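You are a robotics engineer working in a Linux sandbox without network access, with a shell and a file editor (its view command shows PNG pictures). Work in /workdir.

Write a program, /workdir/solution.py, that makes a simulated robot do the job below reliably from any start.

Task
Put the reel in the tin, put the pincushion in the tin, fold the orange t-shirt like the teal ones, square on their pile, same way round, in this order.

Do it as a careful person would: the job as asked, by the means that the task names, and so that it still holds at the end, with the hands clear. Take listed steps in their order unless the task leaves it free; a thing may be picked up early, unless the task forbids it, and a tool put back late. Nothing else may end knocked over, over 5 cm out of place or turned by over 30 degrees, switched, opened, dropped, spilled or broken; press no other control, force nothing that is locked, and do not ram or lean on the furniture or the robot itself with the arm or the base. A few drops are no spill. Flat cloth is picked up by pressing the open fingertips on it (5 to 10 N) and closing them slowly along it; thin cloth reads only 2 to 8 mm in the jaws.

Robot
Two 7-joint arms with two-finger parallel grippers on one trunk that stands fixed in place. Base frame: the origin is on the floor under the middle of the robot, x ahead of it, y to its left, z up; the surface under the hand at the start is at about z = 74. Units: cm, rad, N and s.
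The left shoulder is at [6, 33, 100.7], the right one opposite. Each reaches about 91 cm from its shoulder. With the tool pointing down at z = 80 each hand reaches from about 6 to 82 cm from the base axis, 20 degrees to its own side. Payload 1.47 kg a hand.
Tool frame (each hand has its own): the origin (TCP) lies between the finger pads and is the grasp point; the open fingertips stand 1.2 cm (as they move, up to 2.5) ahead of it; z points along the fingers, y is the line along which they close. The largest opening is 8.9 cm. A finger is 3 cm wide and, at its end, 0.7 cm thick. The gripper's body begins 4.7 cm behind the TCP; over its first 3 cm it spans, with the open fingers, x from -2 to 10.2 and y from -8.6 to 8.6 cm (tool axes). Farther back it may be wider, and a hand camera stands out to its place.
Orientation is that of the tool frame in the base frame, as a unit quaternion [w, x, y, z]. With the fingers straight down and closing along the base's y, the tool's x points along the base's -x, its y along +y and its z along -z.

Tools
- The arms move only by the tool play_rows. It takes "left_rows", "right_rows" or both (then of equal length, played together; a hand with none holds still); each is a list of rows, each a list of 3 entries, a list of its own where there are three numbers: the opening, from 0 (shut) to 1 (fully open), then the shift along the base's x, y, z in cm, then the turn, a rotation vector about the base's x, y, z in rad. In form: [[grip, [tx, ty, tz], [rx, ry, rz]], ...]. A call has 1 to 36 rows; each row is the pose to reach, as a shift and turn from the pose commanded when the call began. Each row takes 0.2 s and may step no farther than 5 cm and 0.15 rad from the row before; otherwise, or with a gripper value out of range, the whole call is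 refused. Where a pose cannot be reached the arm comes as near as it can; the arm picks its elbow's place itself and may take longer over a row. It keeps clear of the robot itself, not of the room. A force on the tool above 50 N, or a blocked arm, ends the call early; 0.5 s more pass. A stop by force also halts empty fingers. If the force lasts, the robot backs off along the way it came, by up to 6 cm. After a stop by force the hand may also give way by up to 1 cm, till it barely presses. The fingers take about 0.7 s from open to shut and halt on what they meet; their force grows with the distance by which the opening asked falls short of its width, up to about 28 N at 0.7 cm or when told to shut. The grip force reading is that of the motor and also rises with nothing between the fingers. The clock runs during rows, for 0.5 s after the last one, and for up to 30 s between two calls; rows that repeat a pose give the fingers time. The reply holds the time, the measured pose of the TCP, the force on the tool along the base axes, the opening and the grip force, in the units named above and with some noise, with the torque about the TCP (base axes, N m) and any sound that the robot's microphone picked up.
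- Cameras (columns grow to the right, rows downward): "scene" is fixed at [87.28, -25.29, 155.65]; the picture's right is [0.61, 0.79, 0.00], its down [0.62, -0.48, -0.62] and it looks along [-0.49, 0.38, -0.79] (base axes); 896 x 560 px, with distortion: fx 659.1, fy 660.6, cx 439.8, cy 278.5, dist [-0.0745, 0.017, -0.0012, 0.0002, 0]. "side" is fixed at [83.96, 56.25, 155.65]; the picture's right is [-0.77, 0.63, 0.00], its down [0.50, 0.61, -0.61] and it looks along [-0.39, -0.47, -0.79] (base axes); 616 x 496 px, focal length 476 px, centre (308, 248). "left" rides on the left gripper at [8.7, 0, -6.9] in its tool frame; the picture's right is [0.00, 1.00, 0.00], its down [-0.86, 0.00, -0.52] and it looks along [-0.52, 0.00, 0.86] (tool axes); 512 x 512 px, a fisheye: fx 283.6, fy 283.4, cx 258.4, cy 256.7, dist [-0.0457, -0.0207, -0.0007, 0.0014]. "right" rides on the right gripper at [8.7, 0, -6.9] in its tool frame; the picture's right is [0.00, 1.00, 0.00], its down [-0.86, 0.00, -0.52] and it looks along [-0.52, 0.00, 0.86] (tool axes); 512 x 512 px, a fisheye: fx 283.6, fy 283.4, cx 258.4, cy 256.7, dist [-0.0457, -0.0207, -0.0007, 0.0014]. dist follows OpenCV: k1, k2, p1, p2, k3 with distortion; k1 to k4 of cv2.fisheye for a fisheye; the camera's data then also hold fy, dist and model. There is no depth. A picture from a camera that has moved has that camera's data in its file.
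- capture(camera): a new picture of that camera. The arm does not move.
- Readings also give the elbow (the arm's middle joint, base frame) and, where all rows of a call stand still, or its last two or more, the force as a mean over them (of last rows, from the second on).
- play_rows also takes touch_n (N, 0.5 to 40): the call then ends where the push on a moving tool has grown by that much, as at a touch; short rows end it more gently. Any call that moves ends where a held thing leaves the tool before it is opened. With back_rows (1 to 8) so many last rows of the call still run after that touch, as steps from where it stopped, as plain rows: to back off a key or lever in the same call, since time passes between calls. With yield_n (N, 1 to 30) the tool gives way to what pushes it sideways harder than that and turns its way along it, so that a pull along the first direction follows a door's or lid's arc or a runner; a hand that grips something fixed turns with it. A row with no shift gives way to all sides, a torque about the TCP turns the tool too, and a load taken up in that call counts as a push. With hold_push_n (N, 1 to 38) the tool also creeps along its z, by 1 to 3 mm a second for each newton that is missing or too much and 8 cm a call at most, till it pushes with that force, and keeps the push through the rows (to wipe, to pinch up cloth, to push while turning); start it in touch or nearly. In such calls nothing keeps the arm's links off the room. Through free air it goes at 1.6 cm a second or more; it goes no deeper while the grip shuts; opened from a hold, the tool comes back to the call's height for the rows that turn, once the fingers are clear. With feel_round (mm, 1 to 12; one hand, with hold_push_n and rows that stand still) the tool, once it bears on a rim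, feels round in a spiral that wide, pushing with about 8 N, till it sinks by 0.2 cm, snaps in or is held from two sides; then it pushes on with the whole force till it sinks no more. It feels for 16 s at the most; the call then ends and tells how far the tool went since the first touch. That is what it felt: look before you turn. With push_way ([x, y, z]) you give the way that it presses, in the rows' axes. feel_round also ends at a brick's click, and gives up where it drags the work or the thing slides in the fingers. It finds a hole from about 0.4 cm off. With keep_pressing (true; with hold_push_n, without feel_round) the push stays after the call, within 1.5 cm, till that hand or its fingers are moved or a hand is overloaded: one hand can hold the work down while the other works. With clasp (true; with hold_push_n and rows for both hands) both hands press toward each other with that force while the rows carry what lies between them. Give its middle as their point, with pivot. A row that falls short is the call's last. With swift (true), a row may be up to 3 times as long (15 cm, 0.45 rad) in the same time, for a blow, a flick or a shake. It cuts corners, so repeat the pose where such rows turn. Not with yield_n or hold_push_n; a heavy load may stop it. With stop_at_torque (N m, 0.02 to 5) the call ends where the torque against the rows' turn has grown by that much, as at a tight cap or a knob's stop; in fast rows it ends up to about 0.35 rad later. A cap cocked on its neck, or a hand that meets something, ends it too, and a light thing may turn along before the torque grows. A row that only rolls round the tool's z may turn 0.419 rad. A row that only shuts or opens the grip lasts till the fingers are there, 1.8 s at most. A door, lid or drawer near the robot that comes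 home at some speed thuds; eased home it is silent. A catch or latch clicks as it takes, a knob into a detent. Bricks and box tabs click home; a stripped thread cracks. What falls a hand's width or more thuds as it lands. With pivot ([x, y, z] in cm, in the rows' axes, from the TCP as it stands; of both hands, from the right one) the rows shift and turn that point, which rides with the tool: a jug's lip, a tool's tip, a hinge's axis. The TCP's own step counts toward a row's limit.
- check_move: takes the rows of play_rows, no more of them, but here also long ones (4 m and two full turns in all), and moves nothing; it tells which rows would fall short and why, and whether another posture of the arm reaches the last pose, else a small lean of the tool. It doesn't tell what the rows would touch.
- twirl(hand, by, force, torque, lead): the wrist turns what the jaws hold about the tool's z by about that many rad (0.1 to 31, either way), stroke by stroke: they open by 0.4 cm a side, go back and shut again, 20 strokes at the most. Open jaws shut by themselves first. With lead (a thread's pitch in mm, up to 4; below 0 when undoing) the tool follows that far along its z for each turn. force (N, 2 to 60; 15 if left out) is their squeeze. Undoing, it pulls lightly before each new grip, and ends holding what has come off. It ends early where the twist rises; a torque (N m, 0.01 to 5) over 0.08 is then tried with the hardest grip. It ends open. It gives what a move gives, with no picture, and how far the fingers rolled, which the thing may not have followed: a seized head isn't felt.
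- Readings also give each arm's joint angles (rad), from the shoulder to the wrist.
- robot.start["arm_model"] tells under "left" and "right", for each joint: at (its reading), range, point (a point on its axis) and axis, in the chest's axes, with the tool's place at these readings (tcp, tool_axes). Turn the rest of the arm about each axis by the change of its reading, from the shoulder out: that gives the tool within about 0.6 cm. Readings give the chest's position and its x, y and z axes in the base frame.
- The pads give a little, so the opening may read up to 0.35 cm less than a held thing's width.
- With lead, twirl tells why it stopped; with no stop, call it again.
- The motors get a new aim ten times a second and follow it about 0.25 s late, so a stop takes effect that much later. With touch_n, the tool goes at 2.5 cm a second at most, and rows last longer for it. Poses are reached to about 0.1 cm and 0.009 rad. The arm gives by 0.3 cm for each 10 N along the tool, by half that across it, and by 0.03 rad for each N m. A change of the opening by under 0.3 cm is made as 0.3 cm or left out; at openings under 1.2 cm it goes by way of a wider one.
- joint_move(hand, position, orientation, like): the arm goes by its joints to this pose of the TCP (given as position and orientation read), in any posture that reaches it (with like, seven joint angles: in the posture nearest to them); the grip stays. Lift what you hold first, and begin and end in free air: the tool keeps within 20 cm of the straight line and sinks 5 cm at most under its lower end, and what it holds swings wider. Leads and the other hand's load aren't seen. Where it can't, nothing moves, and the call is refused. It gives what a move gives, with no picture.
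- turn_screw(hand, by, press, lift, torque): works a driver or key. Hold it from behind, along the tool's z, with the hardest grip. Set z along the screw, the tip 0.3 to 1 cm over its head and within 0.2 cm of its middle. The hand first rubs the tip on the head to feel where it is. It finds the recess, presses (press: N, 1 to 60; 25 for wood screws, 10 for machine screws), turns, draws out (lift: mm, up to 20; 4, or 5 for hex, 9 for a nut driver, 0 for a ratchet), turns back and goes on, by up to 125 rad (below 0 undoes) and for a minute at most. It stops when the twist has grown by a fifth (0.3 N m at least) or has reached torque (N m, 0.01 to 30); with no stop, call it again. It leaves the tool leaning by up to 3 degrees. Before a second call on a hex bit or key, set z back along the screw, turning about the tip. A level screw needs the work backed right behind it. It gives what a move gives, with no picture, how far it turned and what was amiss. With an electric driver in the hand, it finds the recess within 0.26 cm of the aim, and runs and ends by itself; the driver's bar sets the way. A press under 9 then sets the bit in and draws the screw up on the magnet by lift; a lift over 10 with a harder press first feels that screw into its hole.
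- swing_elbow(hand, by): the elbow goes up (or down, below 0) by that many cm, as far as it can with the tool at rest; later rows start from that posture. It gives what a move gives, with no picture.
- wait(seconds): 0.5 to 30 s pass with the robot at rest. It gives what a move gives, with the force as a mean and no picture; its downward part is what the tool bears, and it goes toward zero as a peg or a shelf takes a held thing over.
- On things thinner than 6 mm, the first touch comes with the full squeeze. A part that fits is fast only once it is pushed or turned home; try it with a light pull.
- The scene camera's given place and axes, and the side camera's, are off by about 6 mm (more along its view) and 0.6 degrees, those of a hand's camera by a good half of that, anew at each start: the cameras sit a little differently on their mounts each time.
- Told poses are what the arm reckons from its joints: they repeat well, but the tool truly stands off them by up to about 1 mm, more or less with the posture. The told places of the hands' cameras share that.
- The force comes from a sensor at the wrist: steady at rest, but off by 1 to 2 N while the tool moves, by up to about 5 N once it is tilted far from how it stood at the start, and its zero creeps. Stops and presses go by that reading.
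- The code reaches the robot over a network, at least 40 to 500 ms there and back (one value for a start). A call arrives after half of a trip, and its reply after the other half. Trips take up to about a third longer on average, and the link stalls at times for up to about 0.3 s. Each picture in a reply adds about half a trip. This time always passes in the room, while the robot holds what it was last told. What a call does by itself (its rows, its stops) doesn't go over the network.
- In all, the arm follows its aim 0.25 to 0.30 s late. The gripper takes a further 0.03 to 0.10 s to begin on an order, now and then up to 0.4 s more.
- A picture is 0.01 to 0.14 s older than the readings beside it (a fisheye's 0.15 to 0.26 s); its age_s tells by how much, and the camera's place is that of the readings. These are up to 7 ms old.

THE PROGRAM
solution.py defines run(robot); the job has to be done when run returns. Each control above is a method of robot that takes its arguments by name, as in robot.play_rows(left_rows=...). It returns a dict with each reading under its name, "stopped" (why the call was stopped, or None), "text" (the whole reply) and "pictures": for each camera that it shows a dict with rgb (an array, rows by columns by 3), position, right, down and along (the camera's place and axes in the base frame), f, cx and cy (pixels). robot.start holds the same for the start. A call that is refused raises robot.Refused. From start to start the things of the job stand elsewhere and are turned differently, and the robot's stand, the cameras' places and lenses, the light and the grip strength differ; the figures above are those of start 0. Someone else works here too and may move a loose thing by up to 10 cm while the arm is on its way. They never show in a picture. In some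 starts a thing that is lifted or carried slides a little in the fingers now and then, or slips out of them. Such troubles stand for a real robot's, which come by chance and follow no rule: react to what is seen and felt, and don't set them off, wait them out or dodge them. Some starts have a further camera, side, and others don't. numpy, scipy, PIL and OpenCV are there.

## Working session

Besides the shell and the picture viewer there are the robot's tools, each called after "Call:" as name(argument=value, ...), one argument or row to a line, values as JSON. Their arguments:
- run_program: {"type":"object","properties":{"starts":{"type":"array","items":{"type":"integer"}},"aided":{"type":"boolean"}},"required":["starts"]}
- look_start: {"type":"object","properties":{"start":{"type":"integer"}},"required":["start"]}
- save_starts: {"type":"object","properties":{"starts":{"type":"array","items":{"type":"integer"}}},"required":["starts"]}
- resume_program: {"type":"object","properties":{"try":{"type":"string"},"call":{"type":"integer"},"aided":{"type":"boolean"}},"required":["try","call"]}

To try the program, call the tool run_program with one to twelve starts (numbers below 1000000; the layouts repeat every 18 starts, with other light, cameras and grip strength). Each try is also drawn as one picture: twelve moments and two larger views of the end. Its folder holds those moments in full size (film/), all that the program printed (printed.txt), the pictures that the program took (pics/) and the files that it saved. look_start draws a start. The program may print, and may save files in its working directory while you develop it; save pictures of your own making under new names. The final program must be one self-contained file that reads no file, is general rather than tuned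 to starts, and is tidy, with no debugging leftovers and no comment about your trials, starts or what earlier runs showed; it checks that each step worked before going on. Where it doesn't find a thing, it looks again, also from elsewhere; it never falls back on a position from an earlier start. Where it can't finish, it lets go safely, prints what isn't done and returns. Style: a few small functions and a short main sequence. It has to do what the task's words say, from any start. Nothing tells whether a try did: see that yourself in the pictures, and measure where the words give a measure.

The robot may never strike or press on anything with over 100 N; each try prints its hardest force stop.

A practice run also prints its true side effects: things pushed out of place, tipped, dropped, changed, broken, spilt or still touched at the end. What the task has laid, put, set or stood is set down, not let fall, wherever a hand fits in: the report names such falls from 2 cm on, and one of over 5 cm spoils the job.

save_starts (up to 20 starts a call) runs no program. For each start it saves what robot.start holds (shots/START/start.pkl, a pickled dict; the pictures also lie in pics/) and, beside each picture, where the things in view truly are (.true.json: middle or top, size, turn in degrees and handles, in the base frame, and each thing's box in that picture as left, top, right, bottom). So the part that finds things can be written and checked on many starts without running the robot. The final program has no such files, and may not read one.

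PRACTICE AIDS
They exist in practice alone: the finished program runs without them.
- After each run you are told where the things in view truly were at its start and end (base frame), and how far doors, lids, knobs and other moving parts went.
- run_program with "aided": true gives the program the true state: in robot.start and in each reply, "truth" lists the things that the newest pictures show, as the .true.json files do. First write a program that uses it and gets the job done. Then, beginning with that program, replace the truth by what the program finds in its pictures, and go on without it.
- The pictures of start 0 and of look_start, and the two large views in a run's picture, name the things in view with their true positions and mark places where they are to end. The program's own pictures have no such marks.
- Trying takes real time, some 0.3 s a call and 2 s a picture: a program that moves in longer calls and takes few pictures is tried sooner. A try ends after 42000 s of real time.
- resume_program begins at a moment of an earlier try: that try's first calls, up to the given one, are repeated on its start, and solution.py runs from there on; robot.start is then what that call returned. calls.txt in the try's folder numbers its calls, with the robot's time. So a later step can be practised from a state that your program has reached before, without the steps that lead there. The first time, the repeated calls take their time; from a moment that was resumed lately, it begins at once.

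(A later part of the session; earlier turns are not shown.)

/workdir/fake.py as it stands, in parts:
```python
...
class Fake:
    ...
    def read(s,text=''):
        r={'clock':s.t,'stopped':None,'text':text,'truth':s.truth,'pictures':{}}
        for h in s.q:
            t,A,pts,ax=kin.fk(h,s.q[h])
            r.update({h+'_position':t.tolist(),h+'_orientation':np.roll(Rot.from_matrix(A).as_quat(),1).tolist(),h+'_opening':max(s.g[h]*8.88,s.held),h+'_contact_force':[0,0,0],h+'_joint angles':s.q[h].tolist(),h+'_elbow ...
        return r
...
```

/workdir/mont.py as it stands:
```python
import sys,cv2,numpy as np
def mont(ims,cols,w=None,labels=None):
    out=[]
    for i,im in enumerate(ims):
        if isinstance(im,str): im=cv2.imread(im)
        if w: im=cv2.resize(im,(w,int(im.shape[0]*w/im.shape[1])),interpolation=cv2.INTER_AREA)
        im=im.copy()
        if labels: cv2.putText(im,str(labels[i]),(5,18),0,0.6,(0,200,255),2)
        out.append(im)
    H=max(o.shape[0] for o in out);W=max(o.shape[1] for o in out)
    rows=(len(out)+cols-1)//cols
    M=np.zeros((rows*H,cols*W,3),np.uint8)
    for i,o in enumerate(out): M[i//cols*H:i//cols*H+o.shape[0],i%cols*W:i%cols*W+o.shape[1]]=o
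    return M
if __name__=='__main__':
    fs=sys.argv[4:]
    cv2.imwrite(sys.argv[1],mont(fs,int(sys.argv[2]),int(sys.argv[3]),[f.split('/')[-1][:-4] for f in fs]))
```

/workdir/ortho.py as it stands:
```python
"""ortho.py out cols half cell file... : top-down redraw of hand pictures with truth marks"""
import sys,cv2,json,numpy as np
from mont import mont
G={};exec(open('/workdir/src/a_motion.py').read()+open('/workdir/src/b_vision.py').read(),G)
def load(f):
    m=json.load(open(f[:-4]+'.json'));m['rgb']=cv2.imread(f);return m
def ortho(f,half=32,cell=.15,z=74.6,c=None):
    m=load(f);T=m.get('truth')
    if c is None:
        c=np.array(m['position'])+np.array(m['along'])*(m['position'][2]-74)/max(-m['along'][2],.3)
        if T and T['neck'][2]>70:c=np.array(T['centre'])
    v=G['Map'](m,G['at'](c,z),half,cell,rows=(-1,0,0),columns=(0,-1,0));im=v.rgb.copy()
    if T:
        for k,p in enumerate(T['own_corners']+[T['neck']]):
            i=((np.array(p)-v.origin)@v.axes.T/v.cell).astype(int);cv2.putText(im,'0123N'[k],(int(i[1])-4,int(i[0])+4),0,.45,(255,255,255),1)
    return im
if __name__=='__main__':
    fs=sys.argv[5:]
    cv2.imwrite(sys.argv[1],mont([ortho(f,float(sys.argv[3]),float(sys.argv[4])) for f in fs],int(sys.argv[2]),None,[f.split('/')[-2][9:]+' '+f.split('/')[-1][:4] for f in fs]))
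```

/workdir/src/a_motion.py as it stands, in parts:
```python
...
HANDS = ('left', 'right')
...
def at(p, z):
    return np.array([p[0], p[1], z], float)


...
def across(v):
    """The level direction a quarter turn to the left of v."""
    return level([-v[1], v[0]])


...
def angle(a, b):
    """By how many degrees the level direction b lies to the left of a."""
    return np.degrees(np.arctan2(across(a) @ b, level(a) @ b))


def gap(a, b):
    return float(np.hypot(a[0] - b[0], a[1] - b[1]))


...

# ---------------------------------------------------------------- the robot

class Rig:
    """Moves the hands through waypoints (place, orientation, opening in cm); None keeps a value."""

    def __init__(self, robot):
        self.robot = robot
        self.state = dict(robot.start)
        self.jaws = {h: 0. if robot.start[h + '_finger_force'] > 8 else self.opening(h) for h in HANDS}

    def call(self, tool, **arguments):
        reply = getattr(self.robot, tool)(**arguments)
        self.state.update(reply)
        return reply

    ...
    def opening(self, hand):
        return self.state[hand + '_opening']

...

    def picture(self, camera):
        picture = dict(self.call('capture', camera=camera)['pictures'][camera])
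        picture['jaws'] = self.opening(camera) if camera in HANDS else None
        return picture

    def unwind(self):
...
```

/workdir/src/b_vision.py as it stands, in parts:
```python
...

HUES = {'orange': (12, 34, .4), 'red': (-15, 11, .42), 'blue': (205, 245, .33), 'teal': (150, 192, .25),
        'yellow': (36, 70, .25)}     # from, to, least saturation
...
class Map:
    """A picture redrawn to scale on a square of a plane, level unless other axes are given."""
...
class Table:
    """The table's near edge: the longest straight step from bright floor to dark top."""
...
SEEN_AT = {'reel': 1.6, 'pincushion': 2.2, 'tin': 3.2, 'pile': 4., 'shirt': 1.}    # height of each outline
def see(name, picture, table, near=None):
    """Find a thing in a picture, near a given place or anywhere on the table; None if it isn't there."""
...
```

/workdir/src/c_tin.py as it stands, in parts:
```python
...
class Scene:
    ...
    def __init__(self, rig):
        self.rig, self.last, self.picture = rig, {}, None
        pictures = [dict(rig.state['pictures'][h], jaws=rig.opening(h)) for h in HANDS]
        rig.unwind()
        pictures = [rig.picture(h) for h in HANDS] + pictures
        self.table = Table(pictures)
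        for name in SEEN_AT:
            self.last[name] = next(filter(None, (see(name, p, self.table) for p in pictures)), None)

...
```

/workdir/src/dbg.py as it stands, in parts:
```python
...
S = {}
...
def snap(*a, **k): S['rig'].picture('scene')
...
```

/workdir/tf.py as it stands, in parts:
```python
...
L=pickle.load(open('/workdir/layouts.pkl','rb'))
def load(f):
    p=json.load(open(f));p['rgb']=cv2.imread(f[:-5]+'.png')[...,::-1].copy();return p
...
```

```bash
cd /workdir; cat src/g_pile.py src/z_main.py src/dbg.py; cat twb.py; cat tv.py
```

```text
# ---------------------------------------------------------------- onto the pile

def see_bundle(scene, frame, under=0.):
    return see_folded(scene, frame, under + 1.2, ('orange',))


def unreachable(scene, frame):
    """What a place of a folded shirt lacks for both hands to take it up or lay it there."""
    back = frame.reversed()
    return [-1 - scene.table.depth(frame.box().outline()).min(), 1 - space(frame.box(), scene.last['tin']),
            stretch(back, 8, APART) - 79, .25 * (stretch(back, 8, APART) - 70)]


def bring_together(rig, scene, bundle, pile):
    """Slide the pile, and if need be the folded shirt, to where both hands reach them; returns the shirt's place."""
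    def pile_lacks(frame):
        return [*unreachable(scene, frame), stretch(frame.reversed(), -11, APART) - 83, .3 * (3 - space(frame.box(), bundle.box()))]

    def bundle_lacks(frame):
        fingers = np.array([frame.spot(-14, side * APART / 2) for side in (1, -1)])
        return [*unreachable(scene, frame), 2.5 - space(frame.box(), goal.box()), 3.5 - scene.table.depth(fingers).min()]

    bundle, _ = see_bundle(scene, bundle)
    goal = settle(Frame(pile.frame.origin, bundle.way), pile_lacks)
    aside = settle(bundle, bundle_lacks)
    for _ in range(3):
        if max(bundle_lacks(bundle)) < 1.5 or bundle.near(aside, 2, 10):
            break
        slide(rig, bundle, aside, .5)
        bundle, _ = see_bundle(scene, aside)
    pile.slide_to(goal, 2.5, 12)
    return see_bundle(scene, bundle)


def lay_on_pile(rig, bundle, cloth, pile):
    """Lift the folded shirt by its fold, bring its collar to the pile's, and lay it down from there."""
    pair = Pair(rig, [bundle.moved(-8), pile.moved(-8), pile.moved(11)])
    grip = pair.take(bundle, cloth, 3, 12)
    if grip is None:
        return False
    hang, end = extent(bundle, cloth, bundle.way, 0, 9) - grip, pile.moved(grip - 1.3)
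    lifted, above, high = bundle.moved(grip + 5), end.moved(hang), PILE_HEIGHT + hang + 4
    if not pair.carry([(bundle.moved(grip + 1), 6, 12, 1), (lifted, high, 12, 1), (lifted.toward(above, .5), high, 20, 1),
                       (above, high, 20, 1), (above, high, 20, 3)]):
        return False
    pair.carry([(end.moved(along), PILE_HEIGHT + clearance, scoop, 1) for along, clearance, scoop in
                [(hang - 1.5, hang - 1, 20), (.5 * hang, .5 * hang + 1.5, 20), (2, 4, 12), (0, 1.2, 12)]], 2.5)
    let_go(rig, dict.fromkeys(HANDS, 1.5 * UP - pile.way))
    return True


def misfit(frame, cloth, under):
    """The largest distance between an edge of the cloth and that of the cloth under it."""
    top, below = frame.local(cloth), frame.local(under)
    return np.abs([top.min(0) - below.min(0), top.max(0) - below.max(0)]).max()


def put_on_pile(rig, scene, bundle, pile):
    """Returns whether the shirt came to lie square on the pile."""
    for _ in range(4):
        bundle, cloth = bring_together(rig, scene, bundle, pile)
        box = rectangle(cloth, bundle.way)
        if box.length > 30 or box.width > 27:
            raise Failed('the shirt did not stay folded')
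        if lay_on_pile(rig, bundle, cloth, pile.frame):
            pile.loaded = True
            return misfit(pile.frame, see_bundle(scene, pile.frame, PILE_HEIGHT)[1], pile.cloth) < 2.8
        put_down(rig, scene)
    raise Failed('the folded shirt could not be gripped')


# ---------------------------------------------------------------- the job

def put_down(rig, scene):
    """Lower whatever the hands hold onto the table, open them and lift them clear."""
    for hand in HANDS:
        if not rig.jaws[hand] and rig.opening(hand) > .06:
            camera = rig.turn(hand).apply([1, 0, 0]) + 1e-3 * outward(hand, rig.place(hand))
            spot = free_spot(scene, hand) if rig.place(hand)[2] > TABLE + 14 else rig.place(hand)
            rig.move({hand: [carrying(hand, spot, height, camera) for height in (max(rig.place(hand)[2] - TABLE, 9), 9)]})
            rig.move({hand: carrying(hand, spot, .5, camera)}, step=1.5, touch_n=4)
            let_go(rig, {hand: 0 * UP}, 6)


def fold_onto(rig, scene, pile):
    """Fold the shirt onto the pile, starting afresh once if it gets away; returns whether it lies square."""
    for tries_left in (1, 0):
        try:
            frame, cloth = lay_out(rig, scene, *make_room(rig, scene, pile))
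            return put_on_pile(rig, scene, fold(rig, scene, frame, cloth), pile)
        except Failed:
            if pile.loaded or not tries_left:
                raise
            put_down(rig, scene)
            pile.go_home()


def fold_shirt(rig, scene):
    """Fold the shirt onto the pile, and slide back what was moved for it."""
    pile, tin_home = Pile(rig, scene), scene.find('tin').middle
    try:
        square = fold_onto(rig, scene, pile)
    finally:
        put_down(rig, scene)
        back = pile.go_home(), return_tin(rig, scene, tin_home)
    stack = rectangle(pile.cloth, pile.frame.way)
    if not square or stack.length > 25.4 or stack.width > 21.4:
        raise Failed('the shirt does not lie square on the pile')
    if not all(back):
        raise Failed('the pile or the tin is not back in its place')


def run(robot):
    rig, scene = Rig(robot), None
    to_do = ['put the reel in the tin', 'put the pincushion in the tin', 'fold the shirt onto the pile']
    try:
        scene = Scene(rig)
        for name in ('reel', 'pincushion'):
            put_in_tin(rig, scene, name)
            to_do.pop(0)
        fold_shirt(rig, scene)
        to_do = ['see that the reel and the pincushion are still in the tin']
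        for name in ('reel', 'pincushion'):
            put_in_tin(rig, scene, name)
    except (Failed, robot.Refused) as trouble:
        print(f"Not done: {', '.join(to_do)} ({trouble}).")
        if scene:
            put_down(rig, scene)
    rig.untwist()
    rig.move({hand: rig.rest(hand) for hand in HANDS})

import json, time, pickle
LOG = open('log.txt', 'w'); T0 = time.time()
def log(*a): print(*a, file=LOG, flush=True)
_call = Rig.call
def _logged(self, tool, **a):
    import sys
    r = _call(self, tool, **a); self.n = getattr(self, 'n', 0) + 1; L = self.state
    f = sys._getframe(1); who = []
    while f and len(who) < 3 and f.f_code.co_name != '<module>':
        if f.f_code.co_name not in ('move', 'picture', 'reach', 'view', 'g', '<lambda>'): who.append(f'{f.f_code.co_name}:{f.f_lineno}')
        f = f.f_back
    if tool == 'capture':
        p = r['pictures'][a['camera']]
        meta = {k: (v.tolist() if hasattr(v, 'tolist') else v) for k, v in p.items() if k != 'rgb'}
        meta['jaws'] = L.get(a['camera'] + '_opening'); meta['who'] = who; meta['truth'] = shirt_truth(self)
        name = f"c{self.n:03d}_{a['camera']}"
        json.dump(meta, open(name + '.json', 'w')); cv2.imwrite(name + '.png', p['rgb'][..., ::-1])
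        T = meta['truth']
        log(f'#{self.n} pic', name, who[:2], json.dumps([T['own_corners'], T['neck'], T['lies_open'], T['top_z']]) if T and who[-1][:3] not in ('put', 'fin', '__i', 'pic') else '')
    else:
        hs = [h for h in HANDS if h + '_rows' in a or a.get('hand') == h]
        log(f'#{self.n}', tool[:5], len(a.get('left_rows') or a.get('right_rows') or []), who[:2], 't=%.1f r=%d' % (L['clock'], time.time() - T0),
            *[f"{h[0].upper()}{np.round(self.place(h),1).tolist()} F{np.round(self.force(h),1).tolist()} o={self.opening(h)} e={L[h+'_elbow'][1]:.0f} q={np.round(L[h+'_joint angles'],1).tolist()}".replace(', ', ',') for h in hs])
        extra = [l for l in r['text'].split('\n') if not l.startswith(('left_', 'right_', 'clock', 'chest', 'left joints', 'right joints'))]
        if extra: log('   TEXT', extra)
    if L['clock'] > LIMIT and tool == 'capture': log('M time'); raise SystemExit
    return r
Rig.call = _logged
def shirt_truth(rig):
    for t in rig.state.get('truth') or []:
        if t['name'] == 'orange t-shirt': return t
S = {}
def r1(x): return str(np.round(x, 1).tolist()).replace(', ', ',')
def hook(name, after=None, before=None):
    f = globals()[name]
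    def g(*a, **k):
        if before: before(*a, **k)
        r = f(*a, **k)
        if after:
            try: after(r, *a, **k)
            except Exception as e: log('M hook', name, repr(e))
        return r
    globals()[name] = g
_init = Scene.__init__
def _scene(self, rig): S['rig'] = rig; S['scene'] = self; _init(self, rig)
Scene.__init__ = _scene
def snap(*a, **k): S['rig'].picture('scene')
def rel(f): tb = S['scene'].table; return f'(s{f.origin @ tb.left:.1f} d{tb.depth(f.origin):.1f} a{angle(tb.inward, f.way):.0f})'
def tr(frame=None):
    T = shirt_truth(S['rig'])
    if T: P = np.array(T['own_corners'] + [T['neck']]); return r1(P if frame is None else frame.local(P)) + f" z{T['top_z']}"
def teal(frame):
    return [(r1(frame.local(np.array(t['centre']))), round((t['yaw'] + 90 - angle(UP[::-1], frame.way) + 90) % 180 - 90)) for t in S['rig'].state.get('truth') or [] if 'teal' in t['name']]
def profile(frame, cloth, stations): return ' '.join(r1(half_widths(frame, cloth, s, stations)) for s in (1, -1))
def clock(): return 't%.0f' % S['rig'].state['clock']
_carry = Pair.carry
def _split(self, path, step=3.2):
    r = _carry(self, path, step)
    if len(path) < 3: log('M  leg', r, [S['rig'].opening(h) for h in HANDS])
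    return r
Pair.carry = _split
_unwind = Rig.unwind
def _unw(self): log('M unwind', clock()); _unwind(self); log('M unwound', clock(), [r1(self.state[h + '_joint angles']) for h in HANDS])
Rig.unwind = _unw
hook('choose_lanes', lambda r, *a: log('M lanes', clock(), rel(r[0]), rel(r[1]), shortfall(r[1])))
hook('slide_tin', lambda r, *a: log('M tin slid'))
hook('take_flap', lambda r, rig, p, w: log('M flap', r, r1(p), 'o', rig.opening(r[0]), 'S3', r1(shirt_truth(rig)['own_corners'][3]) if shirt_truth(rig) else ''))
hook('lowest_tip', lambda r, rig, top: log('M tip', None if r is None else r1(r), 'S2,h1', r1(shirt_truth(rig)['own_corners'][2:0:-1]) if shirt_truth(rig) else ''))
hook('take_other_sleeve', lambda r, rig, *a: (log('M other', r, rig.opening('left'), rig.opening('right')), snap()))
hook('hem_corners', lambda r, *a: log('M hem', clock(), r and r1(gap(*r.values()))))
hook('pinch', lambda r, rig, grips, *a: log('M grip', r, [rig.opening(h) for h in grips]))
hook('lies_flat', lambda r, scene, frame, *a: log('M flat', clock(), r, rel(frame), tr(frame)))
hook('slide', lambda r, rig, a, b, *c: log('M slide', rel(a), rel(b), c))
hook('press', lambda r, rig, hand, p, f: log('M press', r1(rig.place(hand)[2] - p[2]), r1(rig.force(hand))))
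hook('turn_in', lambda r, rig, frame, edge, end, lift: log('M side', r1(frame.local(edge)), r1(frame.local(end))))
hook('see_strip', lambda r, *a: log('M strip', clock(), rel(r[0]), profile(*r, (2, 10, 20, 30, 37)), 'L', r1([extent(*r, r[0].way, s) for s in (6.8, 0, -6.8)]), tr(r[0]) or ''))
hook('fold_across', lambda r, rig, frame, cloth: log('M across', r1(pull_in(frame)), r and rel(r)))
def _folded(r, scene, frame, lift, colours):
    b = rectangle(r[1], r[0].way)
    log('M see', clock(), '+'.join(colours), lift, rel(r[0]), r1([b.length, b.width]), 'ends', r1([extent(*r, s * r[0].way, 0, 9) for s in (-1, 1)]), profile(*r, (-8, 0, 7)),
        teal(r[0]) if lift > 3 else '', tr(r[0]) if 'orange' in colours else '')
hook('see_folded', _folded)
hook('misfit', lambda r, f, c, u: log('M misfit', r1(r), r1(f.local(c).min(0) - f.local(u).min(0)), r1(f.local(c).max(0) - f.local(u).max(0))))
hook('pick', lambda r, rig, sc, name, hand: log('M pick', name, hand, r))
LIMIT = 540
_run = run
def run(robot):
    try: _run(robot)
    except SystemExit: print('time')
from tf import *
R=[]
for i in [62]+list(range(18))+list(range(1001,1060)):
    D=pickle.load(open(f'shots/{i}/start.pkl','rb'));o=L[i%18]
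    for h in HANDS:
        p=dict(D['pictures'][h],jaws=8.88);rgb=p['rgb'].astype(float)
        v=Map(p,at(o['pile'][0]+15*across(o['inward']),74),30,.5);d=v.points@o['inward']-o['near'];s=(v.points-o['pile'][0])@across(o['inward'])
        m=v.seen&(d>3)&(d<50)&(s>-10)&(v.saturation<.35)
        if m.sum()<300: continue
        t=v.rgb[m].astype(float);t=t[t.sum(1)<np.percentile(t.sum(1),80)].mean(0)
        w=rgb[485:505,200:312].reshape(-1,3).mean(0);f=np.r_[rgb[345:385,118:140].reshape(-1,3),rgb[345:385,378:400].reshape(-1,3)].mean(0)
        R.append([i,*t,*w,*f])
R=np.array(R);print(len(R))
def ch(x):return np.log(x[:,[0,2]]/x[:,[1]])
t,w,f=ch(R[:,1:4]),ch(R[:,4:7]),ch(R[:,7:10])
print('table',t.mean(0).round(3),t.std(0).round(3),t.min(0).round(2),t.max(0).round(2))
for n,x in(('white',w),('finger',f),('both',(w+f)/2)): e=t-x;print(n,e.mean(0).round(3),e.std(0).round(3),np.abs(e-e.mean(0)).max(0).round(3))
print('bright',[np.percentile(R[:,k],[0,5,50,95,100]).round() for k in(2,5,8)])
import glob,json,pickle,time
for f in ('src/a_motion.py','src/b_vision.py'): exec(open(f).read())
from cam import load
def truth(i):
    T={}
    for f in glob.glob(f'shots/{i}/pics/*.true.json'):
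        for t in json.load(open(f))['things']:
            if t['name'].startswith('folded') and t['centre'][2]<76: continue
            T[{'folded teal t-shirt':'pile','orange t-shirt':'shirt'}.get(t['name'],t['name'])]=t
    return T
if __name__=='__main__':
  for i in range(18):
    T=truth(i)
    fs=glob.glob(f'runs/005_start{i}/pics/00[45]_*.png')
    D=pickle.load(open(f'shots/{i}/start.pkl','rb'))['pictures'];P=[load(f) for f in fs]+[D['left'],D['right']]
    for p in P:p['jaws']=8.88
    t0=time.time();tb=Table(P);s=f'{i} {len(fs)} edge {np.degrees(np.arctan2(tb.inward[1],tb.inward[0])):.1f} {tb.near:.1f} |'
    for n in SEEN_AT:
        t=next(filter(None,(see(n,p,tb) for p in P)),None)
        if t is None: s+=f' {n} NONE |';continue
        if n not in T: s+=f' {n} {t.middle[:2].round(0)}|';continue
        s+=f" {n} {gap(t.middle,T[n]['centre']):.1f} {t.length:.1f}x{t.width:.1f}"
        if n in('reel','tin','pile'): s+=' a%.0f'%((np.degrees(np.arctan2(t.way[1],t.way[0]))-T[n]['yaw'])%(360 if n=='pile' else 180))
        s+=' |'
    print(s,round(time.time()-t0,1))
```

```bash
cd /workdir; python3 - <<'E'
import re
s=open('src/a_motion.py').read()
s=s.replace('''# ---------------------------------------------------------------- the robot

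class Rig:''','''# ---------------------------------------------------------------- the robot

def colour_gains(rgb):
    """Gains that take a hand camera's tint out, judged by the gripper's white body and its open fingers."""
    patches = rgb[485:505, 200:312], np.hstack([rgb[345:385, 118:140], rgb[345:385, 378:400]])
    tint = np.sqrt(np.prod([patch.mean((0, 1)) + 1 for patch in patches], axis=0))
    return np.clip(tint.mean() / tint * (1.01, 1.01, .98), .75, 1.33)


class Rig:''')
s=s.replace('''        self.jaws = {h: 0. if robot.start[h + '_finger_force'] > 8 else self.opening(h) for h in HANDS}
''','''        self.jaws = {h: self.opening(h) for h in HANDS}
        self.gains = {h: colour_gains(robot.start['pictures'][h]['rgb']) for h in HANDS}
''')
s=s.replace('''    def picture(self, camera):
        picture = dict(self.call('capture', camera=camera)['pictures'][camera])
        picture['jaws'] = self.opening(camera) if camera in HANDS else None
        return picture
''','''    def picture(self, hand, fresh=True):
        """A new picture of a hand's camera, or that of the start, in true colours."""
        picture = (self.call('capture', camera=hand) if fresh else self.robot.start)['pictures'][hand]
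        return dict(picture, rgb=np.clip(picture['rgb'] * self.gains[hand] + .5, 0, 255).astype('u1'), jaws=self.opening(hand))
''')
open('src/a_motion.py','w').write(s)
s=open('src/c_tin.py').read()
s=s.replace('''        pictures = [dict(rig.state['pictures'][h], jaws=rig.opening(h)) for h in HANDS]
''','''        pictures = [rig.picture(h, fresh=False) for h in HANDS]
''')
open('src/c_tin.py','w').write(s)
s=open('src/dbg.py').read()
s=s.replace("def snap(*a, **k): S['rig'].picture('scene')","def snap(*a, **k): S['rig'].call('capture', camera='scene')")
open('src/dbg.py','w').write(s)
E
cat tf.py | head -30; cat cam.py; cat fake.py | head -80
```

```text
"""tf.py out pattern... : flat pictures with the fitted outline"""
import sys,os,glob,json,pickle,numpy as np,cv2,re
from mont import mont
G={};src=''.join(open(f).read() for f in sorted(glob.glob('/workdir/src/[a-z]_*.py')));exec(src,G);globals().update({k:v for k,v in G.items() if k[0]!='_'})
L=pickle.load(open('/workdir/layouts.pkl','rb'))
def load(f):
    p=json.load(open(f));p['rgb']=cv2.imread(f[:-5]+'.png')[...,::-1].copy();return p
class Sc:
    def view(s,*a):return s.picture
def flats(pats):
  for d in sum([sorted(glob.glob('/workdir/runs/'+p)) for p in pats],[]):
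    s=int(d.split('start')[1]);o=L[s%18];fs=sorted(glob.glob(d+'/c[0-9]*t.json'))
    ms=[f for f in fs if 'lay_out' in ' '.join(json.load(open(f))['who'])]
    if not ms: continue
    p=load(ms[-1]);T=p['truth']
    if not T: continue
    sc=Sc();sc.picture=p;tb=sc.table=Table.__new__(Table);tb.inward=o['inward'];tb.left=across(tb.inward);tb.near=o['near'];sc.last={'tin':Thing(np.array([0,0,0.]),tb.inward,1,1)}
    oc=np.array(T['own_corners']);h=(oc[0]+oc[1])/2;tf=Frame(h,np.array(T['neck'])-h)
    cloth,rim=look_at_cloth(sc,tf.spot(22))
    yield s,sc,p,T,tf,cloth,rim
if __name__=='__main__':
  ims=[];labs=[]
  for s,sc,p,T,tf,cloth,rim in flats(sys.argv[2:]):
    fr=fit(FLAT,rim,tf)
    if 'aim_at_collar' in G: fr=aim_at_collar(fr,cloth)
    v=Map(p,at(fr.spot(21),74.4),28,.25,rows=fr.way,columns=fr.left);im=v.rgb[...,::-1].copy()
    px=lambda q:tuple(((np.array(q)-v.origin)@v.axes.T/v.cell).astype(int)[::-1].tolist())
    ol=np.concatenate([FLAT,FLAT[::-1]*(1,-1)])
    cv2.polylines(im,[np.array([px(fr.spot(*q)) for q in ol])],True,(255,255,255),1)
    cv2.line(im,px(fr.spot(30)),px(fr.spot(48)),(255,255,255),1);cv2.circle(im,px(T['neck']),3,(255,0,0),-1)
import numpy as np, cv2, json
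def project(c,P):
    P=np.asarray(P,float)-np.asarray(c['position'])
    x,y,z=P@np.asarray(c['right']),P@np.asarray(c['down']),P@np.asarray(c['along'])
    f=c['f'];fy=c.get('fy',f);d=c.get('dist');m=c.get('model')
    if m=='fisheye':
        r=np.hypot(x,y)+1e-9;t=np.arctan2(r,z);t2=t*t
        td=t*(1+t2*(d[0]+t2*(d[1]+t2*(d[2]+t2*d[3]))))
        u,v=x/r*td,y/r*td;ok=t<1.25
    else:
        ok=z>1;z=np.maximum(z,1e-3);u,v=x/z,y/z
        if d is not None:
            r2=u*u+v*v;k=1+r2*(d[0]+r2*(d[1]+r2*d[4]));ok&=r2<1.5
            u,v=u*k+2*d[2]*u*v+d[3]*(r2+2*u*u),v*k+d[2]*(r2+2*v*v)+2*d[3]*u*v
    return np.where(ok,u*f+c['cx'],-1e3),np.where(ok,v*fy+c['cy'],-1e3)
def load(path):
    c=json.load(open(path[:-4]+'.json'));c['rgb']=cv2.imread(path)[...,::-1].copy();return c
def ortho(c,z=74,x0=10,x1=125,y0=-100,y1=90,res=0.4,img=None):
    X,Y=np.meshgrid(np.arange(x1,x0,-res),np.arange(y1,y0,-res),indexing='ij')
    u,v=project(c,np.stack([X,Y,np.full_like(X,z)],-1))
    return cv2.remap(c['rgb'] if img is None else img,u.astype('f4'),v.astype('f4'),cv2.INTER_LINEAR)
"""offline stand-in: DLS IK, synthetic pictures of flat polygons"""
import numpy as np, pickle, cv2, copy
from scipy.spatial.transform import Rotation as Rot
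import kin
LIM=np.array(kin.M['left']['range'])
def ik(h,q,p,R,iters=12):
    q=np.array(q,float)
    for i in range(iters):
        t,A,pts,ax=kin.fk(h,q)
        e=np.r_[(p-t)/100,.3*Rot.from_matrix(R@A.T).as_rotvec()]
        J=np.r_[np.cross(ax,(t-pts)/100).T,.3*ax.T]
        Ji=J.T@np.linalg.inv(J@J.T+2e-4*np.eye(6))
        g=np.zeros(7);g[2]=-.03*q[2]
        near=np.maximum(q-(LIM[:,1]-.4),0)+np.minimum(q-(LIM[:,0]+.4),0);g-=.3*near
        d=Ji@e+(np.eye(7)-Ji@J)@g
        q=np.clip(q+d*min(1,.25/abs(d).max()),LIM[:,0],LIM[:,1])
        if i>2 and np.linalg.norm(e)<5e-4:break
    t,A,pts,ax=kin.fk(h,q)
    return q,np.linalg.norm(t-p),Rot.from_matrix(R@A.T).magnitude()
def seg(a,b,c,d):
    s=np.linspace(0,1,9)[:,None];P=a+(b-a)*s;Q=c+(d-c)*s
    return np.linalg.norm(P[:,None]-Q[None],axis=-1).min()
def links(h,q):
    t,A,pts,ax=kin.fk(h,q);w=t-24.7*A[:,2]-7.6*(pts[6]-pts[5]-((pts[6]-pts[5])@A[:,2])*A[:,2])/7.6
    el=pts[3];f=t-24.7*A[:,2]
    return [(pts[1],el,6),(el,pts[5],5),(pts[5],f,5),(f,t-6*A[:,2],5.5),(t-6*A[:,2],t,2.5),(t-7*A[:,2],t-7*A[:,2]+10*A[:,0],2.5)]
class Fake:
    class Refused(Exception):pass
    def __init__(s,i,verbose=True):
        D=pickle.load(open(f'/workdir/shots/{i}/start.pkl','rb'));s.start=D;s.v=verbose
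        s.q={h:np.array(D[h+'_joint angles']) for h in('left','right')};s.g={h:1. for h in s.q};s.t=0;s.held=.3;s.paint=None;s.truth=None;s.bad=[]
        s.cmd={h:kin.fk(h,s.q[h])[:2] for h in s.q}
    def read(s,text=''):
        r={'clock':s.t,'stopped':None,'text':text,'truth':s.truth,'pictures':{}}
        for h in s.q:
            t,A,pts,ax=kin.fk(h,s.q[h])
            r.update({h+'_position':t.tolist(),h+'_orientation':np.roll(Rot.from_matrix(A).as_quat(),1).tolist(),h+'_opening':max(s.g[h]*8.88,s.held),h+'_contact_force':[0,0,0],h+'_joint angles':s.q[h].tolist(),h+'_elbow':pts[3].tolist(),h+'_finger_force':0})
        return r
    def play_rows(s,left_rows=None,right_rows=None,**o):
        rows={h:r for h,r in(('left',left_rows),('right',right_rows)) if r};n=len(next(iter(rows.values())));assert 1<=n<=36 and all(len(r)==n for r in rows.values())
        base=dict(s.cmd);msg=[];Q={h:[] for h in rows};dmin=(99,);k3=3 if o.get('swift') else 1
        for k in range(n):
            for h,r in rows.items():
                g,d,w=r[k];p=base[h][0]+d;R=Rot.from_rotvec(w).as_matrix()@base[h][1]
                assert np.linalg.norm(p-s.cmd[h][0])<=5.001*k3,'step';assert Rot.from_matrix(R@s.cmd[h][1].T).magnitude()<=.1501*k3,'turn'
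                q,ep,er=ik(h,s.q[h],p,R,25);jump=abs(q-s.q[h]).max();s.q[h]=q;s.cmd[h]=(p,R);s.g[h]=g;Q[h].append(q)
                if ep>.5 or er>.04:msg.append(f'{h} short row {k} {ep:.1f} {er:.2f}')
                if jump>.5:msg.append(f'{h} jump {jump:.1f} row {k}')
            A,B=links('left',s.q['left']),links('right',s.q['right'])
            dmin=min(dmin,min((seg(a,b,c,d)-r1-r2,i,j,k) for i,(a,b,r1) in enumerate(A) for j,(c,d,r2) in enumerate(B)))
        s.t+=.2*n+.5
        if msg and __import__('os').environ.get('Q'): print({h:np.round(Q[h],1) for h in Q})
        for h in rows:
            q=np.array(Q[h])
            if abs(q[:,2]).max()>.8 or q[:,3].max()>2.8 or q[:,5].min()<-1 or abs(q[:,4]).max()>1.5 or abs(q[:,6]).max()>2.7:
                msg.append(f'{h} q3 {abs(q[:,2]).max():.1f} q4 {q[:,3].max():.2f} q5 {abs(q[:,4]).max():.1f} q6 {q[:,5].min():.1f} q7 {abs(q[:,6]).max():.1f}')
        if dmin[0]<1.5:msg.append(f'arms {dmin[0]:.0f} L{dmin[1]} R{dmin[2]} row{dmin[3]}')
        return s.read('\n'.join('!! '+m for m in msg[:2]+msg[2:][-2:]))
    def joint_move(s,hand,position,orientation,like=None):
        R=Rot.from_quat(np.roll(orientation,-1)).as_matrix();s.q[hand]=ik(hand,like,np.array(position),R,50)[0];s.cmd[hand]=(np.array(position),R);s.t+=3;return s.read()
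    def swing_elbow(s,hand,by): s.t+=1;return s.read('!! swing')
    def wait(s,seconds): s.t+=seconds;return s.read()
    def capture(s,camera):
        c=dict(s.start['pictures'][camera])
        if camera in s.q:
            t,A,_,_=kin.fk(camera,s.q[camera]);c.update(position=(t+A@[8.7,0,-6.9]).tolist(),right=(A@[0,1,0]).tolist(),down=(A@[-.857,0,-.515]).tolist(),along=(A@[-.515,0,.857]).tolist())
        im=np.full_like(c['rgb'],70)
        from cam import project
        for P,col in (s.paint() if s.paint else []):
            P=np.array(P,float);P=np.concatenate([np.linspace(a,b,12) for a,b in zip(P,np.roll(P,-1,0))]);u,v=project(c,P);ok=u>-900
            if ok.sum()>2:cv2.fillPoly(im,[np.stack([u,v],1)[ok].round().astype('i4')],col)
        c['rgb']=im;return {'pictures':{camera:c},'truth':s.truth,'text':''}
```

```bash
cd /workdir; cat > twb2.py <<'E'
from tf import *
import collections
def truth(i):
    T={}
    for f in glob.glob(f'shots/{i}/pics/*.true.json'):
        for t in json.load(open(f))['things']:
            if t['name'].startswith('folded') and t['centre'][2]<76: continue
            T[{'folded teal t-shirt':'pile','orange t-shirt':'shirt'}.get(t['name'],t['name'])]=t
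    return T
ST=collections.defaultdict(list);GN=[]
for i in [62]+list(range(18))+list(range(1001,1060)):
    D=pickle.load(open(f'shots/{i}/start.pkl','rb'));T=truth(i)
    for h in HANDS:
        p=dict(D['pictures'][h],jaws=8.88);g=colour_gains(p['rgb']);GN.append(g)
        for wb in (0,1):
            q=dict(p,rgb=np.clip(p['rgb']*g+.5,0,255).astype('u1')) if wb else p
            for n,half in(('pile',6),('shirt',3),('pincushion',.7),('tin',2.5)):
                if n not in T: continue
                v=Map(q,at(T[n]['centre'],74+{'pile':4.2,'shirt':2,'pincushion':3,'tin':.5}[n]),half,.2)
                if not v.seen.all(): continue
                ST[n,wb].append([np.median(v.hue),np.median(v.saturation),np.median(v.value),i])
print(np.percentile(GN,[0,5,50,95,100],axis=0).round(3))
for k in sorted(ST):
    a=np.array(ST[k]);print(k,len(a),'hue',np.percentile(a[:,0],[0,5,50,95,100]).round(),'sat',np.percentile(a[:,1],[0,5,50,95,100]).round(2),'val',np.percentile(a[:,2],[0,5,50,95,100]).round(2))
E
python3 twb2.py
```

```text
[[0.842 0.965 0.905]
 [0.938 0.985 0.938]
 [0.993 1.002 1.011]
 [1.059 1.016 1.075]
 [1.107 1.027 1.219]]
('pile', 0) 18 hue [159. 162. 171. 180. 180.] sat [0.34 0.36 0.42 0.46 0.47] val [0.42 0.45 0.55 0.65 0.66]
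('pile', 1) 18 hue [171. 171. 172. 174. 174.] sat [0.4  0.4  0.43 0.45 0.45] val [0.42 0.44 0.54 0.65 0.66]
('pincushion', 0) 119 hue [-3. -2.  1.  4.  8.] sat [0.08 0.46 0.68 0.73 0.77] val [0.27 0.5  0.64 0.76 0.95]
('pincushion', 1) 119 hue [-0.  0.  1.  1.  3.] sat [0.06 0.48 0.68 0.71 0.73] val [0.27 0.5  0.63 0.75 0.96]
('shirt', 0) 41 hue [21. 21. 22. 24. 24.] sat [0.61 0.62 0.68 0.73 0.74] val [0.46 0.5  0.6  0.75 0.83]
('shirt', 1) 41 hue [21. 22. 22. 24. 24.] sat [0.66 0.66 0.68 0.7  0.7 ] val [0.47 0.49 0.61 0.74 0.81]
('tin', 0) 43 hue [220. 221. 222. 224. 225.] sat [0.37 0.44 0.53 0.6  0.61] val [0.45 0.48 0.57 0.72 0.8 ]
('tin', 1) 43 hue [222. 222. 222. 224. 224.] sat [0.42 0.43 0.53 0.56 0.58] val [0.45 0.5  0.57 0.71 0.77]
```

```bash
cd /workdir; cat > twb3.py <<'E'
from tf import *
D=pickle.load(open('shots/62/start.pkl','rb'));o=L[62%18]
tb=Table.__new__(Table);tb.inward=o['inward'];tb.left=across(tb.inward);tb.near=o['near']
ims=[]
for f in sorted(glob.glob('runs/019_start62/c0*_right.json'))[-8:]:
    p=load(f);g=colour_gains(D['pictures']['right']['rgb']);q=dict(p,rgb=np.clip(p['rgb']*g+.5,0,255).astype('u1'))
    r=[see('pile',x,tb) for x in(p,q)]
    print(f,[t and (t.middle.round(1),t.way.round(2),round(t.length,1),round(t.width,1)) for t in r])
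    ims+=[np.hstack([p['rgb'],q['rgb']])[...,::-1]]
cv2.imwrite('view/a.png',cv2.resize(np.vstack(ims[-2:]),None,fx=.7,fy=.7));print(g,o['pile'])
E
python3 twb3.py
```

```text
runs/019_start62/c056_right.json [None, None]
runs/019_start62/c060_right.json [None, None]
runs/019_start62/c062_right.json [None, None]
runs/019_start62/c066_right.json [None, (array([76.6, -1.9, 78. ]), array([0.82, 0.58, 0.  ]), 22.2, 18.7)]
runs/019_start62/c068_right.json [None, (array([76.8, -2.4, 78. ]), array([0.83, 0.56, 0.  ]), 22.3, 21.1)]
runs/019_start62/c072_right.json [None, (array([76.5, -1.8, 78. ]), array([0.82, 0.57, 0.  ]), 22.2, 18.8)]
runs/019_start62/c074_right.json [None, None]
runs/019_start62/c076_right.json [None, (array([76.7, -1.8, 78. ]), array([0.81, 0.59, 0.  ]), 22.4, 18.4)]
[0.84188422 1.01374284 1.21890214] (array([76.4, -2.6, 77.1]), array([0.82903757, 0.5591929 , 0.        ]), 22.9, 18.9)
```

View /workdir/view/a.png

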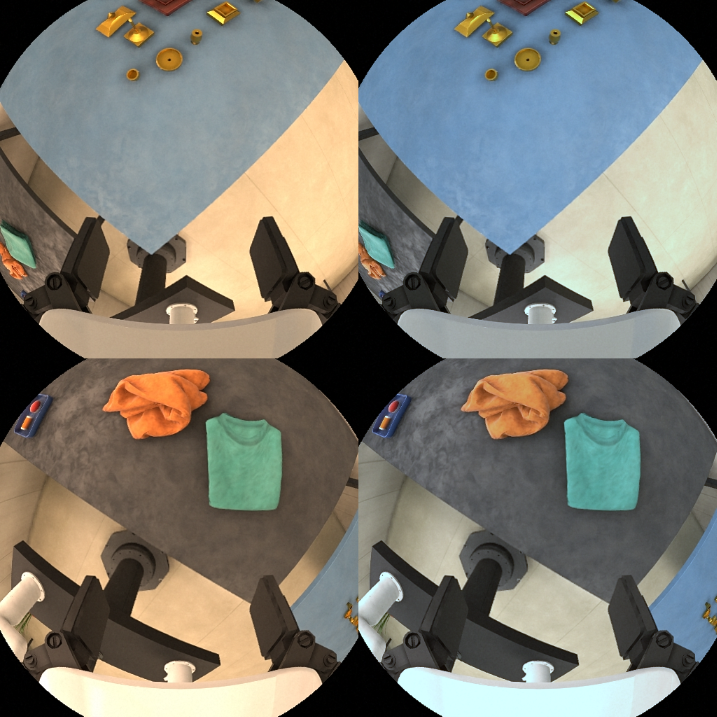

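```bash
cd /workdir; python3 - <<'E'
s=open('src/a_motion.py').read()
a=s.index('def colour_gains');b=s.index('class Rig:')
s=s[:a]+'''def colour_curves(rgb):
    """Curves that take a hand camera's tint out, judged by the gripper's white body and its open fingers."""
    patches = rgb[485:505, 200:312], np.hstack([rgb[345:385, 118:140], rgb[345:385, 378:400]])
    tint = np.sqrt(np.prod([patch.mean((0, 1)) + 1 for patch in patches], axis=0))
    gains = np.clip(tint.mean() / tint * (1.01, 1.01, .98), .75, 1.33)
    return np.dstack([np.interp(range(256), (0, 238, 255), (0, 238 * gain, 255)) for gain in gains]).clip(0, 255).round().astype('u1')


'''+s[b:]
s=s.replace("self.gains = {h: colour_gains(","self.curves = {h: colour_curves(")
s=s.replace("rgb=np.clip(picture['rgb'] * self.gains[hand] + .5, 0, 255).astype('u1')","rgb=cv2.LUT(np.ascontiguousarray(picture['rgb'], 'u1'), self.curves[hand])")
open('src/a_motion.py','w').write(s)
s=open('src/b_vision.py').read()
s=s.replace("'teal': (150, 192, .25)","'teal': (145, 194, .25)")
open('src/b_vision.py','w').write(s)
E
cat > twb4.py <<'E'
"""detections on saved starts, with white balance"""
from tf import *
def truth(i):
    T={}
    for f in glob.glob(f'shots/{i}/pics/*.true.json'):
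        for t in json.load(open(f))['things']:
            if t['name'].startswith('folded') and t['centre'][2]<76: continue
            T[{'folded teal t-shirt':'pile','orange t-shirt':'shirt'}.get(t['name'],t['name'])]=t
    return T
for i in [62]+list(range(18))+list(range(1001,1060)):
    D=pickle.load(open(f'shots/{i}/start.pkl','rb'));T=truth(i);o=L[i%18];out=[]
    for wb in (0,1):
        P=[dict(D['pictures'][h],jaws=8.88) for h in HANDS]
        if wb: P=[dict(p,rgb=cv2.LUT(np.ascontiguousarray(p['rgb'],'u1'),colour_curves(p['rgb']))) for p in P]
        tb=Table(P);s='e%.0f,%.0f'%(angle(o['inward'],tb.inward),tb.near-o['near'])
        tb.inward=o['inward'];tb.left=across(tb.inward);tb.near=o['near']
        for n in SEEN_AT:
            t=next(filter(None,(see(n,p,tb) for p in P)),None)
            s+=' '+('-' if t is None else '%.0f'%gap(t.middle,T[n]['centre']) if n in T else '?')
        out.append(s)
    if out[0]!=out[1] or re.search(r'\d\d|[5-9]',out[1]): print(i,i%18,' | '.join(out))
E
time python3 twb4.py
```

```text
62 8 e-1,-2 0 0 - - - | e1,-0 1 0 - - -
6 6 e-0,0 2 - 1 - - | e0,-0 2 - 1 - -
10 10 e0,0 0 2 - - - | e1,-0 0 2 - - -
11 11 e-0,0 - 0 - 2 - | e-0,0 - 0 - 1 -
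12 12 e0,-0 0 1 - - - | e0,-0 1 1 - - -
17 17 e-0,0 0 1 0 - - | e-0,0 0 0 0 - -
1001 11 e-2,-0 2 1 - 1 - | e-2,-0 1 1 - 1 -
1003 13 e0,-0 0 - - - - | e-0,0 0 - - - -
1004 14 e1,-0 0 1 - 1 - | e2,-0 0 1 - 1 -
1007 17 e0,-0 0 1 1 - - | e-0,-0 0 1 1 - -
1011 3 e-0,0 0 1 ? - - | e-0,0 1 1 ? - -
1015 7 e-0,-1 0 0 - - - | e0,-1 0 0 - - -
1027 1 e-1,0 1 1 - - - | e-1,0 1 0 - - -
1033 7 e-1,-0 1 0 - - - | e-1,-0 1 1 - - -
1035 9 e1,-1 1 0 - - - | e1,-0 1 0 - - -
1036 10 e1,-1 0 2 - - - | e1,-1 0 1 - - -
1037 11 e-1,0 - 0 - - - | e-2,0 - 0 - - -
1046 2 e-1,-2 - 1 - - 1 | e-1,-1 - 1 - - 1
1053 9 e-1,-0 - 1 ? - - | e-1,-0 - 2 ? - -
1055 11 e-1,0 1 0 - 1 - | e-0,0 1 0 - 1 -
1056 12 e1,-1 1 0 - - - | e1,-1 1 1 - - -
real	0m32.130s
user	0m30.691s
sys	0m3.129s
```

```bash
cd /workdir; cat seq2.py; python3 seq2.py view/a.png 019 69 64 57 56; grep '^M' runs/019_start69/log.txt | cut -c1-260 | tail -42
```

```text
"""seq2.py out run starts... : per start: flat, strip(s) last, bundle on table, on pile first, on pile last"""
import sys,glob,json,cv2,re
from ortho import *
out,run=sys.argv[1:3];ims=[];labs=[]
for s in sys.argv[3:]:
    fs=sorted(glob.glob(f'runs/{run}_start{s}/c*_*t.png'));M={f:json.load(open(f[:-4]+'.json')) for f in fs}
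    w=lambda p:[f for f in fs if re.search(p,' '.join(M[f]['who']))]
    flat=w('lay_out')[-1:];strip=w('see_strip');b=w('see_bundle')
    for f,half in [(x,27) for x in flat+strip[:1]+strip[-1:]]+[(x,17) for x in b[:1]+b[-1:]]:
        T=M[f]['truth'];c=np.array(T['centre']) if T else None
        ims.append(ortho(f,half,half/130,max(74.8,c[2]) if T else 75,c));labs.append(s+' '+f.split('/')[-1][:4])
cv2.imwrite(out,mont(ims,5,None,labs))
M see t88 teal 4.2 (s-27.0 d19.7 a34) [21.0,17.4] ends [11.0,10.9] [8.5,9.0,9.2] [8.6,8.9,9.0] [('[0.1,0.0]', 0), ('[0.7,-0.9]', -3)] 
M lanes t92 (s10.0 d46.0 a180) (s10.0 d46.0 a180) 5.0
M tin slid
M flap ('left', 1) [82.9,-1.2,75.0] o 0.44 S3 [81.7,-0.5,74.1]
M tip [53.5,9.7,91.0] S2,h1 [[54.4,11.4,90.4],[63.3,6.5,91.7]]
M other True 0.4 0.36
M hem t146 32.1
M grip True [0.24, 0.24]
M flat t171 True (s10.2 d40.8 a-178) [[0.9,-15.2],[2.0,14.2],[35.1,24.3],[34.4,-18.3],[42.9,-0.0]] z76.8
M grip True [0.2]
M side [33.0,-21.6] [33.0,0.7]
M grip True [0.24]
M side [32.5,25.2] [32.5,-4.3]
M strip t203 (s7.6 d40.7 a174) [11.5,10.5,7.4,8.4,8.9] [12.6,12.2,11.2,9.6,8.7] L [42.6,41.4,42.8] [[2.6,-9.5],[5.3,11.2],[31.8,-5.4],[34.3,4.7],[42.2,3.0]] z78.2
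M grip True [0.24]
M side [7.1,14.0] [3.0,3.2]
M strip t217 (s11.1 d40.6 a180) [9.3,9.1,9.0,9.1,9.1] [9.5,9.7,9.4,8.9,8.5] L [43.4,41.0,42.3] [[1.7,-6.4],[2.2,1.9],[30.9,-4.8],[34.3,5.0],[42.1,2.6]] z78.1
M press 0.5 [1.0,0.3,4.3]
M slide (s11.2 d28.6 a180) (s11.3 d37.4 a179) ()
M strip t232 (s11.1 d49.4 a180) [9.4,9.1,8.9,9.0,9.1] [9.6,9.7,9.5,8.8,8.6] L [44.8,43.8,43.9] [[1.8,-6.3],[2.3,2.0],[31.0,-4.7],[34.3,5.1],[43.8,2.6]] z78.1
M grip True [0.48, 0.48]
M  leg True [0.36, 0.36]
M  leg True [0.36, 0.36]
M  leg True [0.36, 0.36]
M  leg True [0.36, 0.36]
M across 22.0 (s11.3 d21.3 a-0)
M see t263 orange 1.2 (s11.8 d22.3 a-1) [24.4,18.6] ends [12.3,13.3] [9.9,9.9,7.4] [9.3,9.3,7.8]  [[4.2,6.1],[3.7,-1.9],[-1.0,-5.2],[2.5,-4.5],[11.4,-2.6]] z78.5
M see t266 teal 4.2 (s-27.1 d19.6 a34) [21.0,17.4] ends [11.0,10.9] [8.5,9.0,9.2] [8.6,8.9,9.0] [('[0.2,0.1]', 0), ('[0.9,-0.8]', -3)] 
M press -0.6 [-0.9,0.6,6.5]
M slide (s-27.1 d19.6 a34) (s-23.9 d16.3 a7) (4.2, 7)
M see t279 teal 4.2 (s-23.9 d16.4 a8) [20.9,17.4] ends [10.9,10.9] [8.5,9.0,9.2] [8.5,8.9,9.1] [('[-0.0,0.0]', 0), ('[1.3,-0.3]', -3)] 
M see t282 orange 1.2 (s11.8 d22.4 a-1) [24.4,18.7] ends [12.3,13.3] [9.8,9.8,7.3] [9.2,9.4,7.7]  [[4.2,6.0],[3.6,-2.0],[-1.0,-5.3],[2.5,-4.6],[11.3,-2.6]] z78.5
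M grip True [0.76, 0.8]
M unwind t304
M unwound t313 ['[0.1,-0.5,-0.0,2.3,0.0,0.9,0.0]', '[0.1,-0.5,0.0,2.3,0.0,0.9,-0.0]']
M see t314 orange 5.4 (s-24.2 d15.6 a7) [24.0,18.4] ends [12.3,12.7] [9.8,9.9,8.2] [8.9,9.2,9.4] [('[0.8,0.2]', 1), ('[2.2,-0.0]', -2)] [[4.6,8.0],[3.6,-1.3],[3.3,-3.6],[4.4,0.9],[12.3,-2.7]] z81.9
M misfit 2.4 [-2.4,-0.6] [1.1,0.8]
M see t315 teal+orange 5.2 (s-24.2 d15.7 a7) [24.3,18.8] ends [12.6,12.8] [10.0,10.1,9.1] [8.8,9.4,9.5] [('[0.7,0.2]', 1), ('[2.1,-0.1]', -2)] [[4.6,8.0],[3.4,-1.4],[3.1,-3.6],[4.3,0.8],[12.1,-2.8]] z81.9
M press 0.2 [-2.8,0.4,11.0]
M slide (s-24.2 d15.7 a7) (s-27.0 d19.7 a28) (4.9, 12)
M see t330 teal+orange 5.2 (s-26.4 d18.4 a17) [23.7,19.1] ends [12.1,12.6] [10.1,10.2,9.2] [9.5,9.3,9.6] [('[0.2,0.5]', -1), ('[1.5,0.2]', -4)] [[4.3,8.1],[3.4,-1.2],[3.0,-3.3],[4.8,0.7],[12.2,-2.8]] z81.5
M tin slid
```

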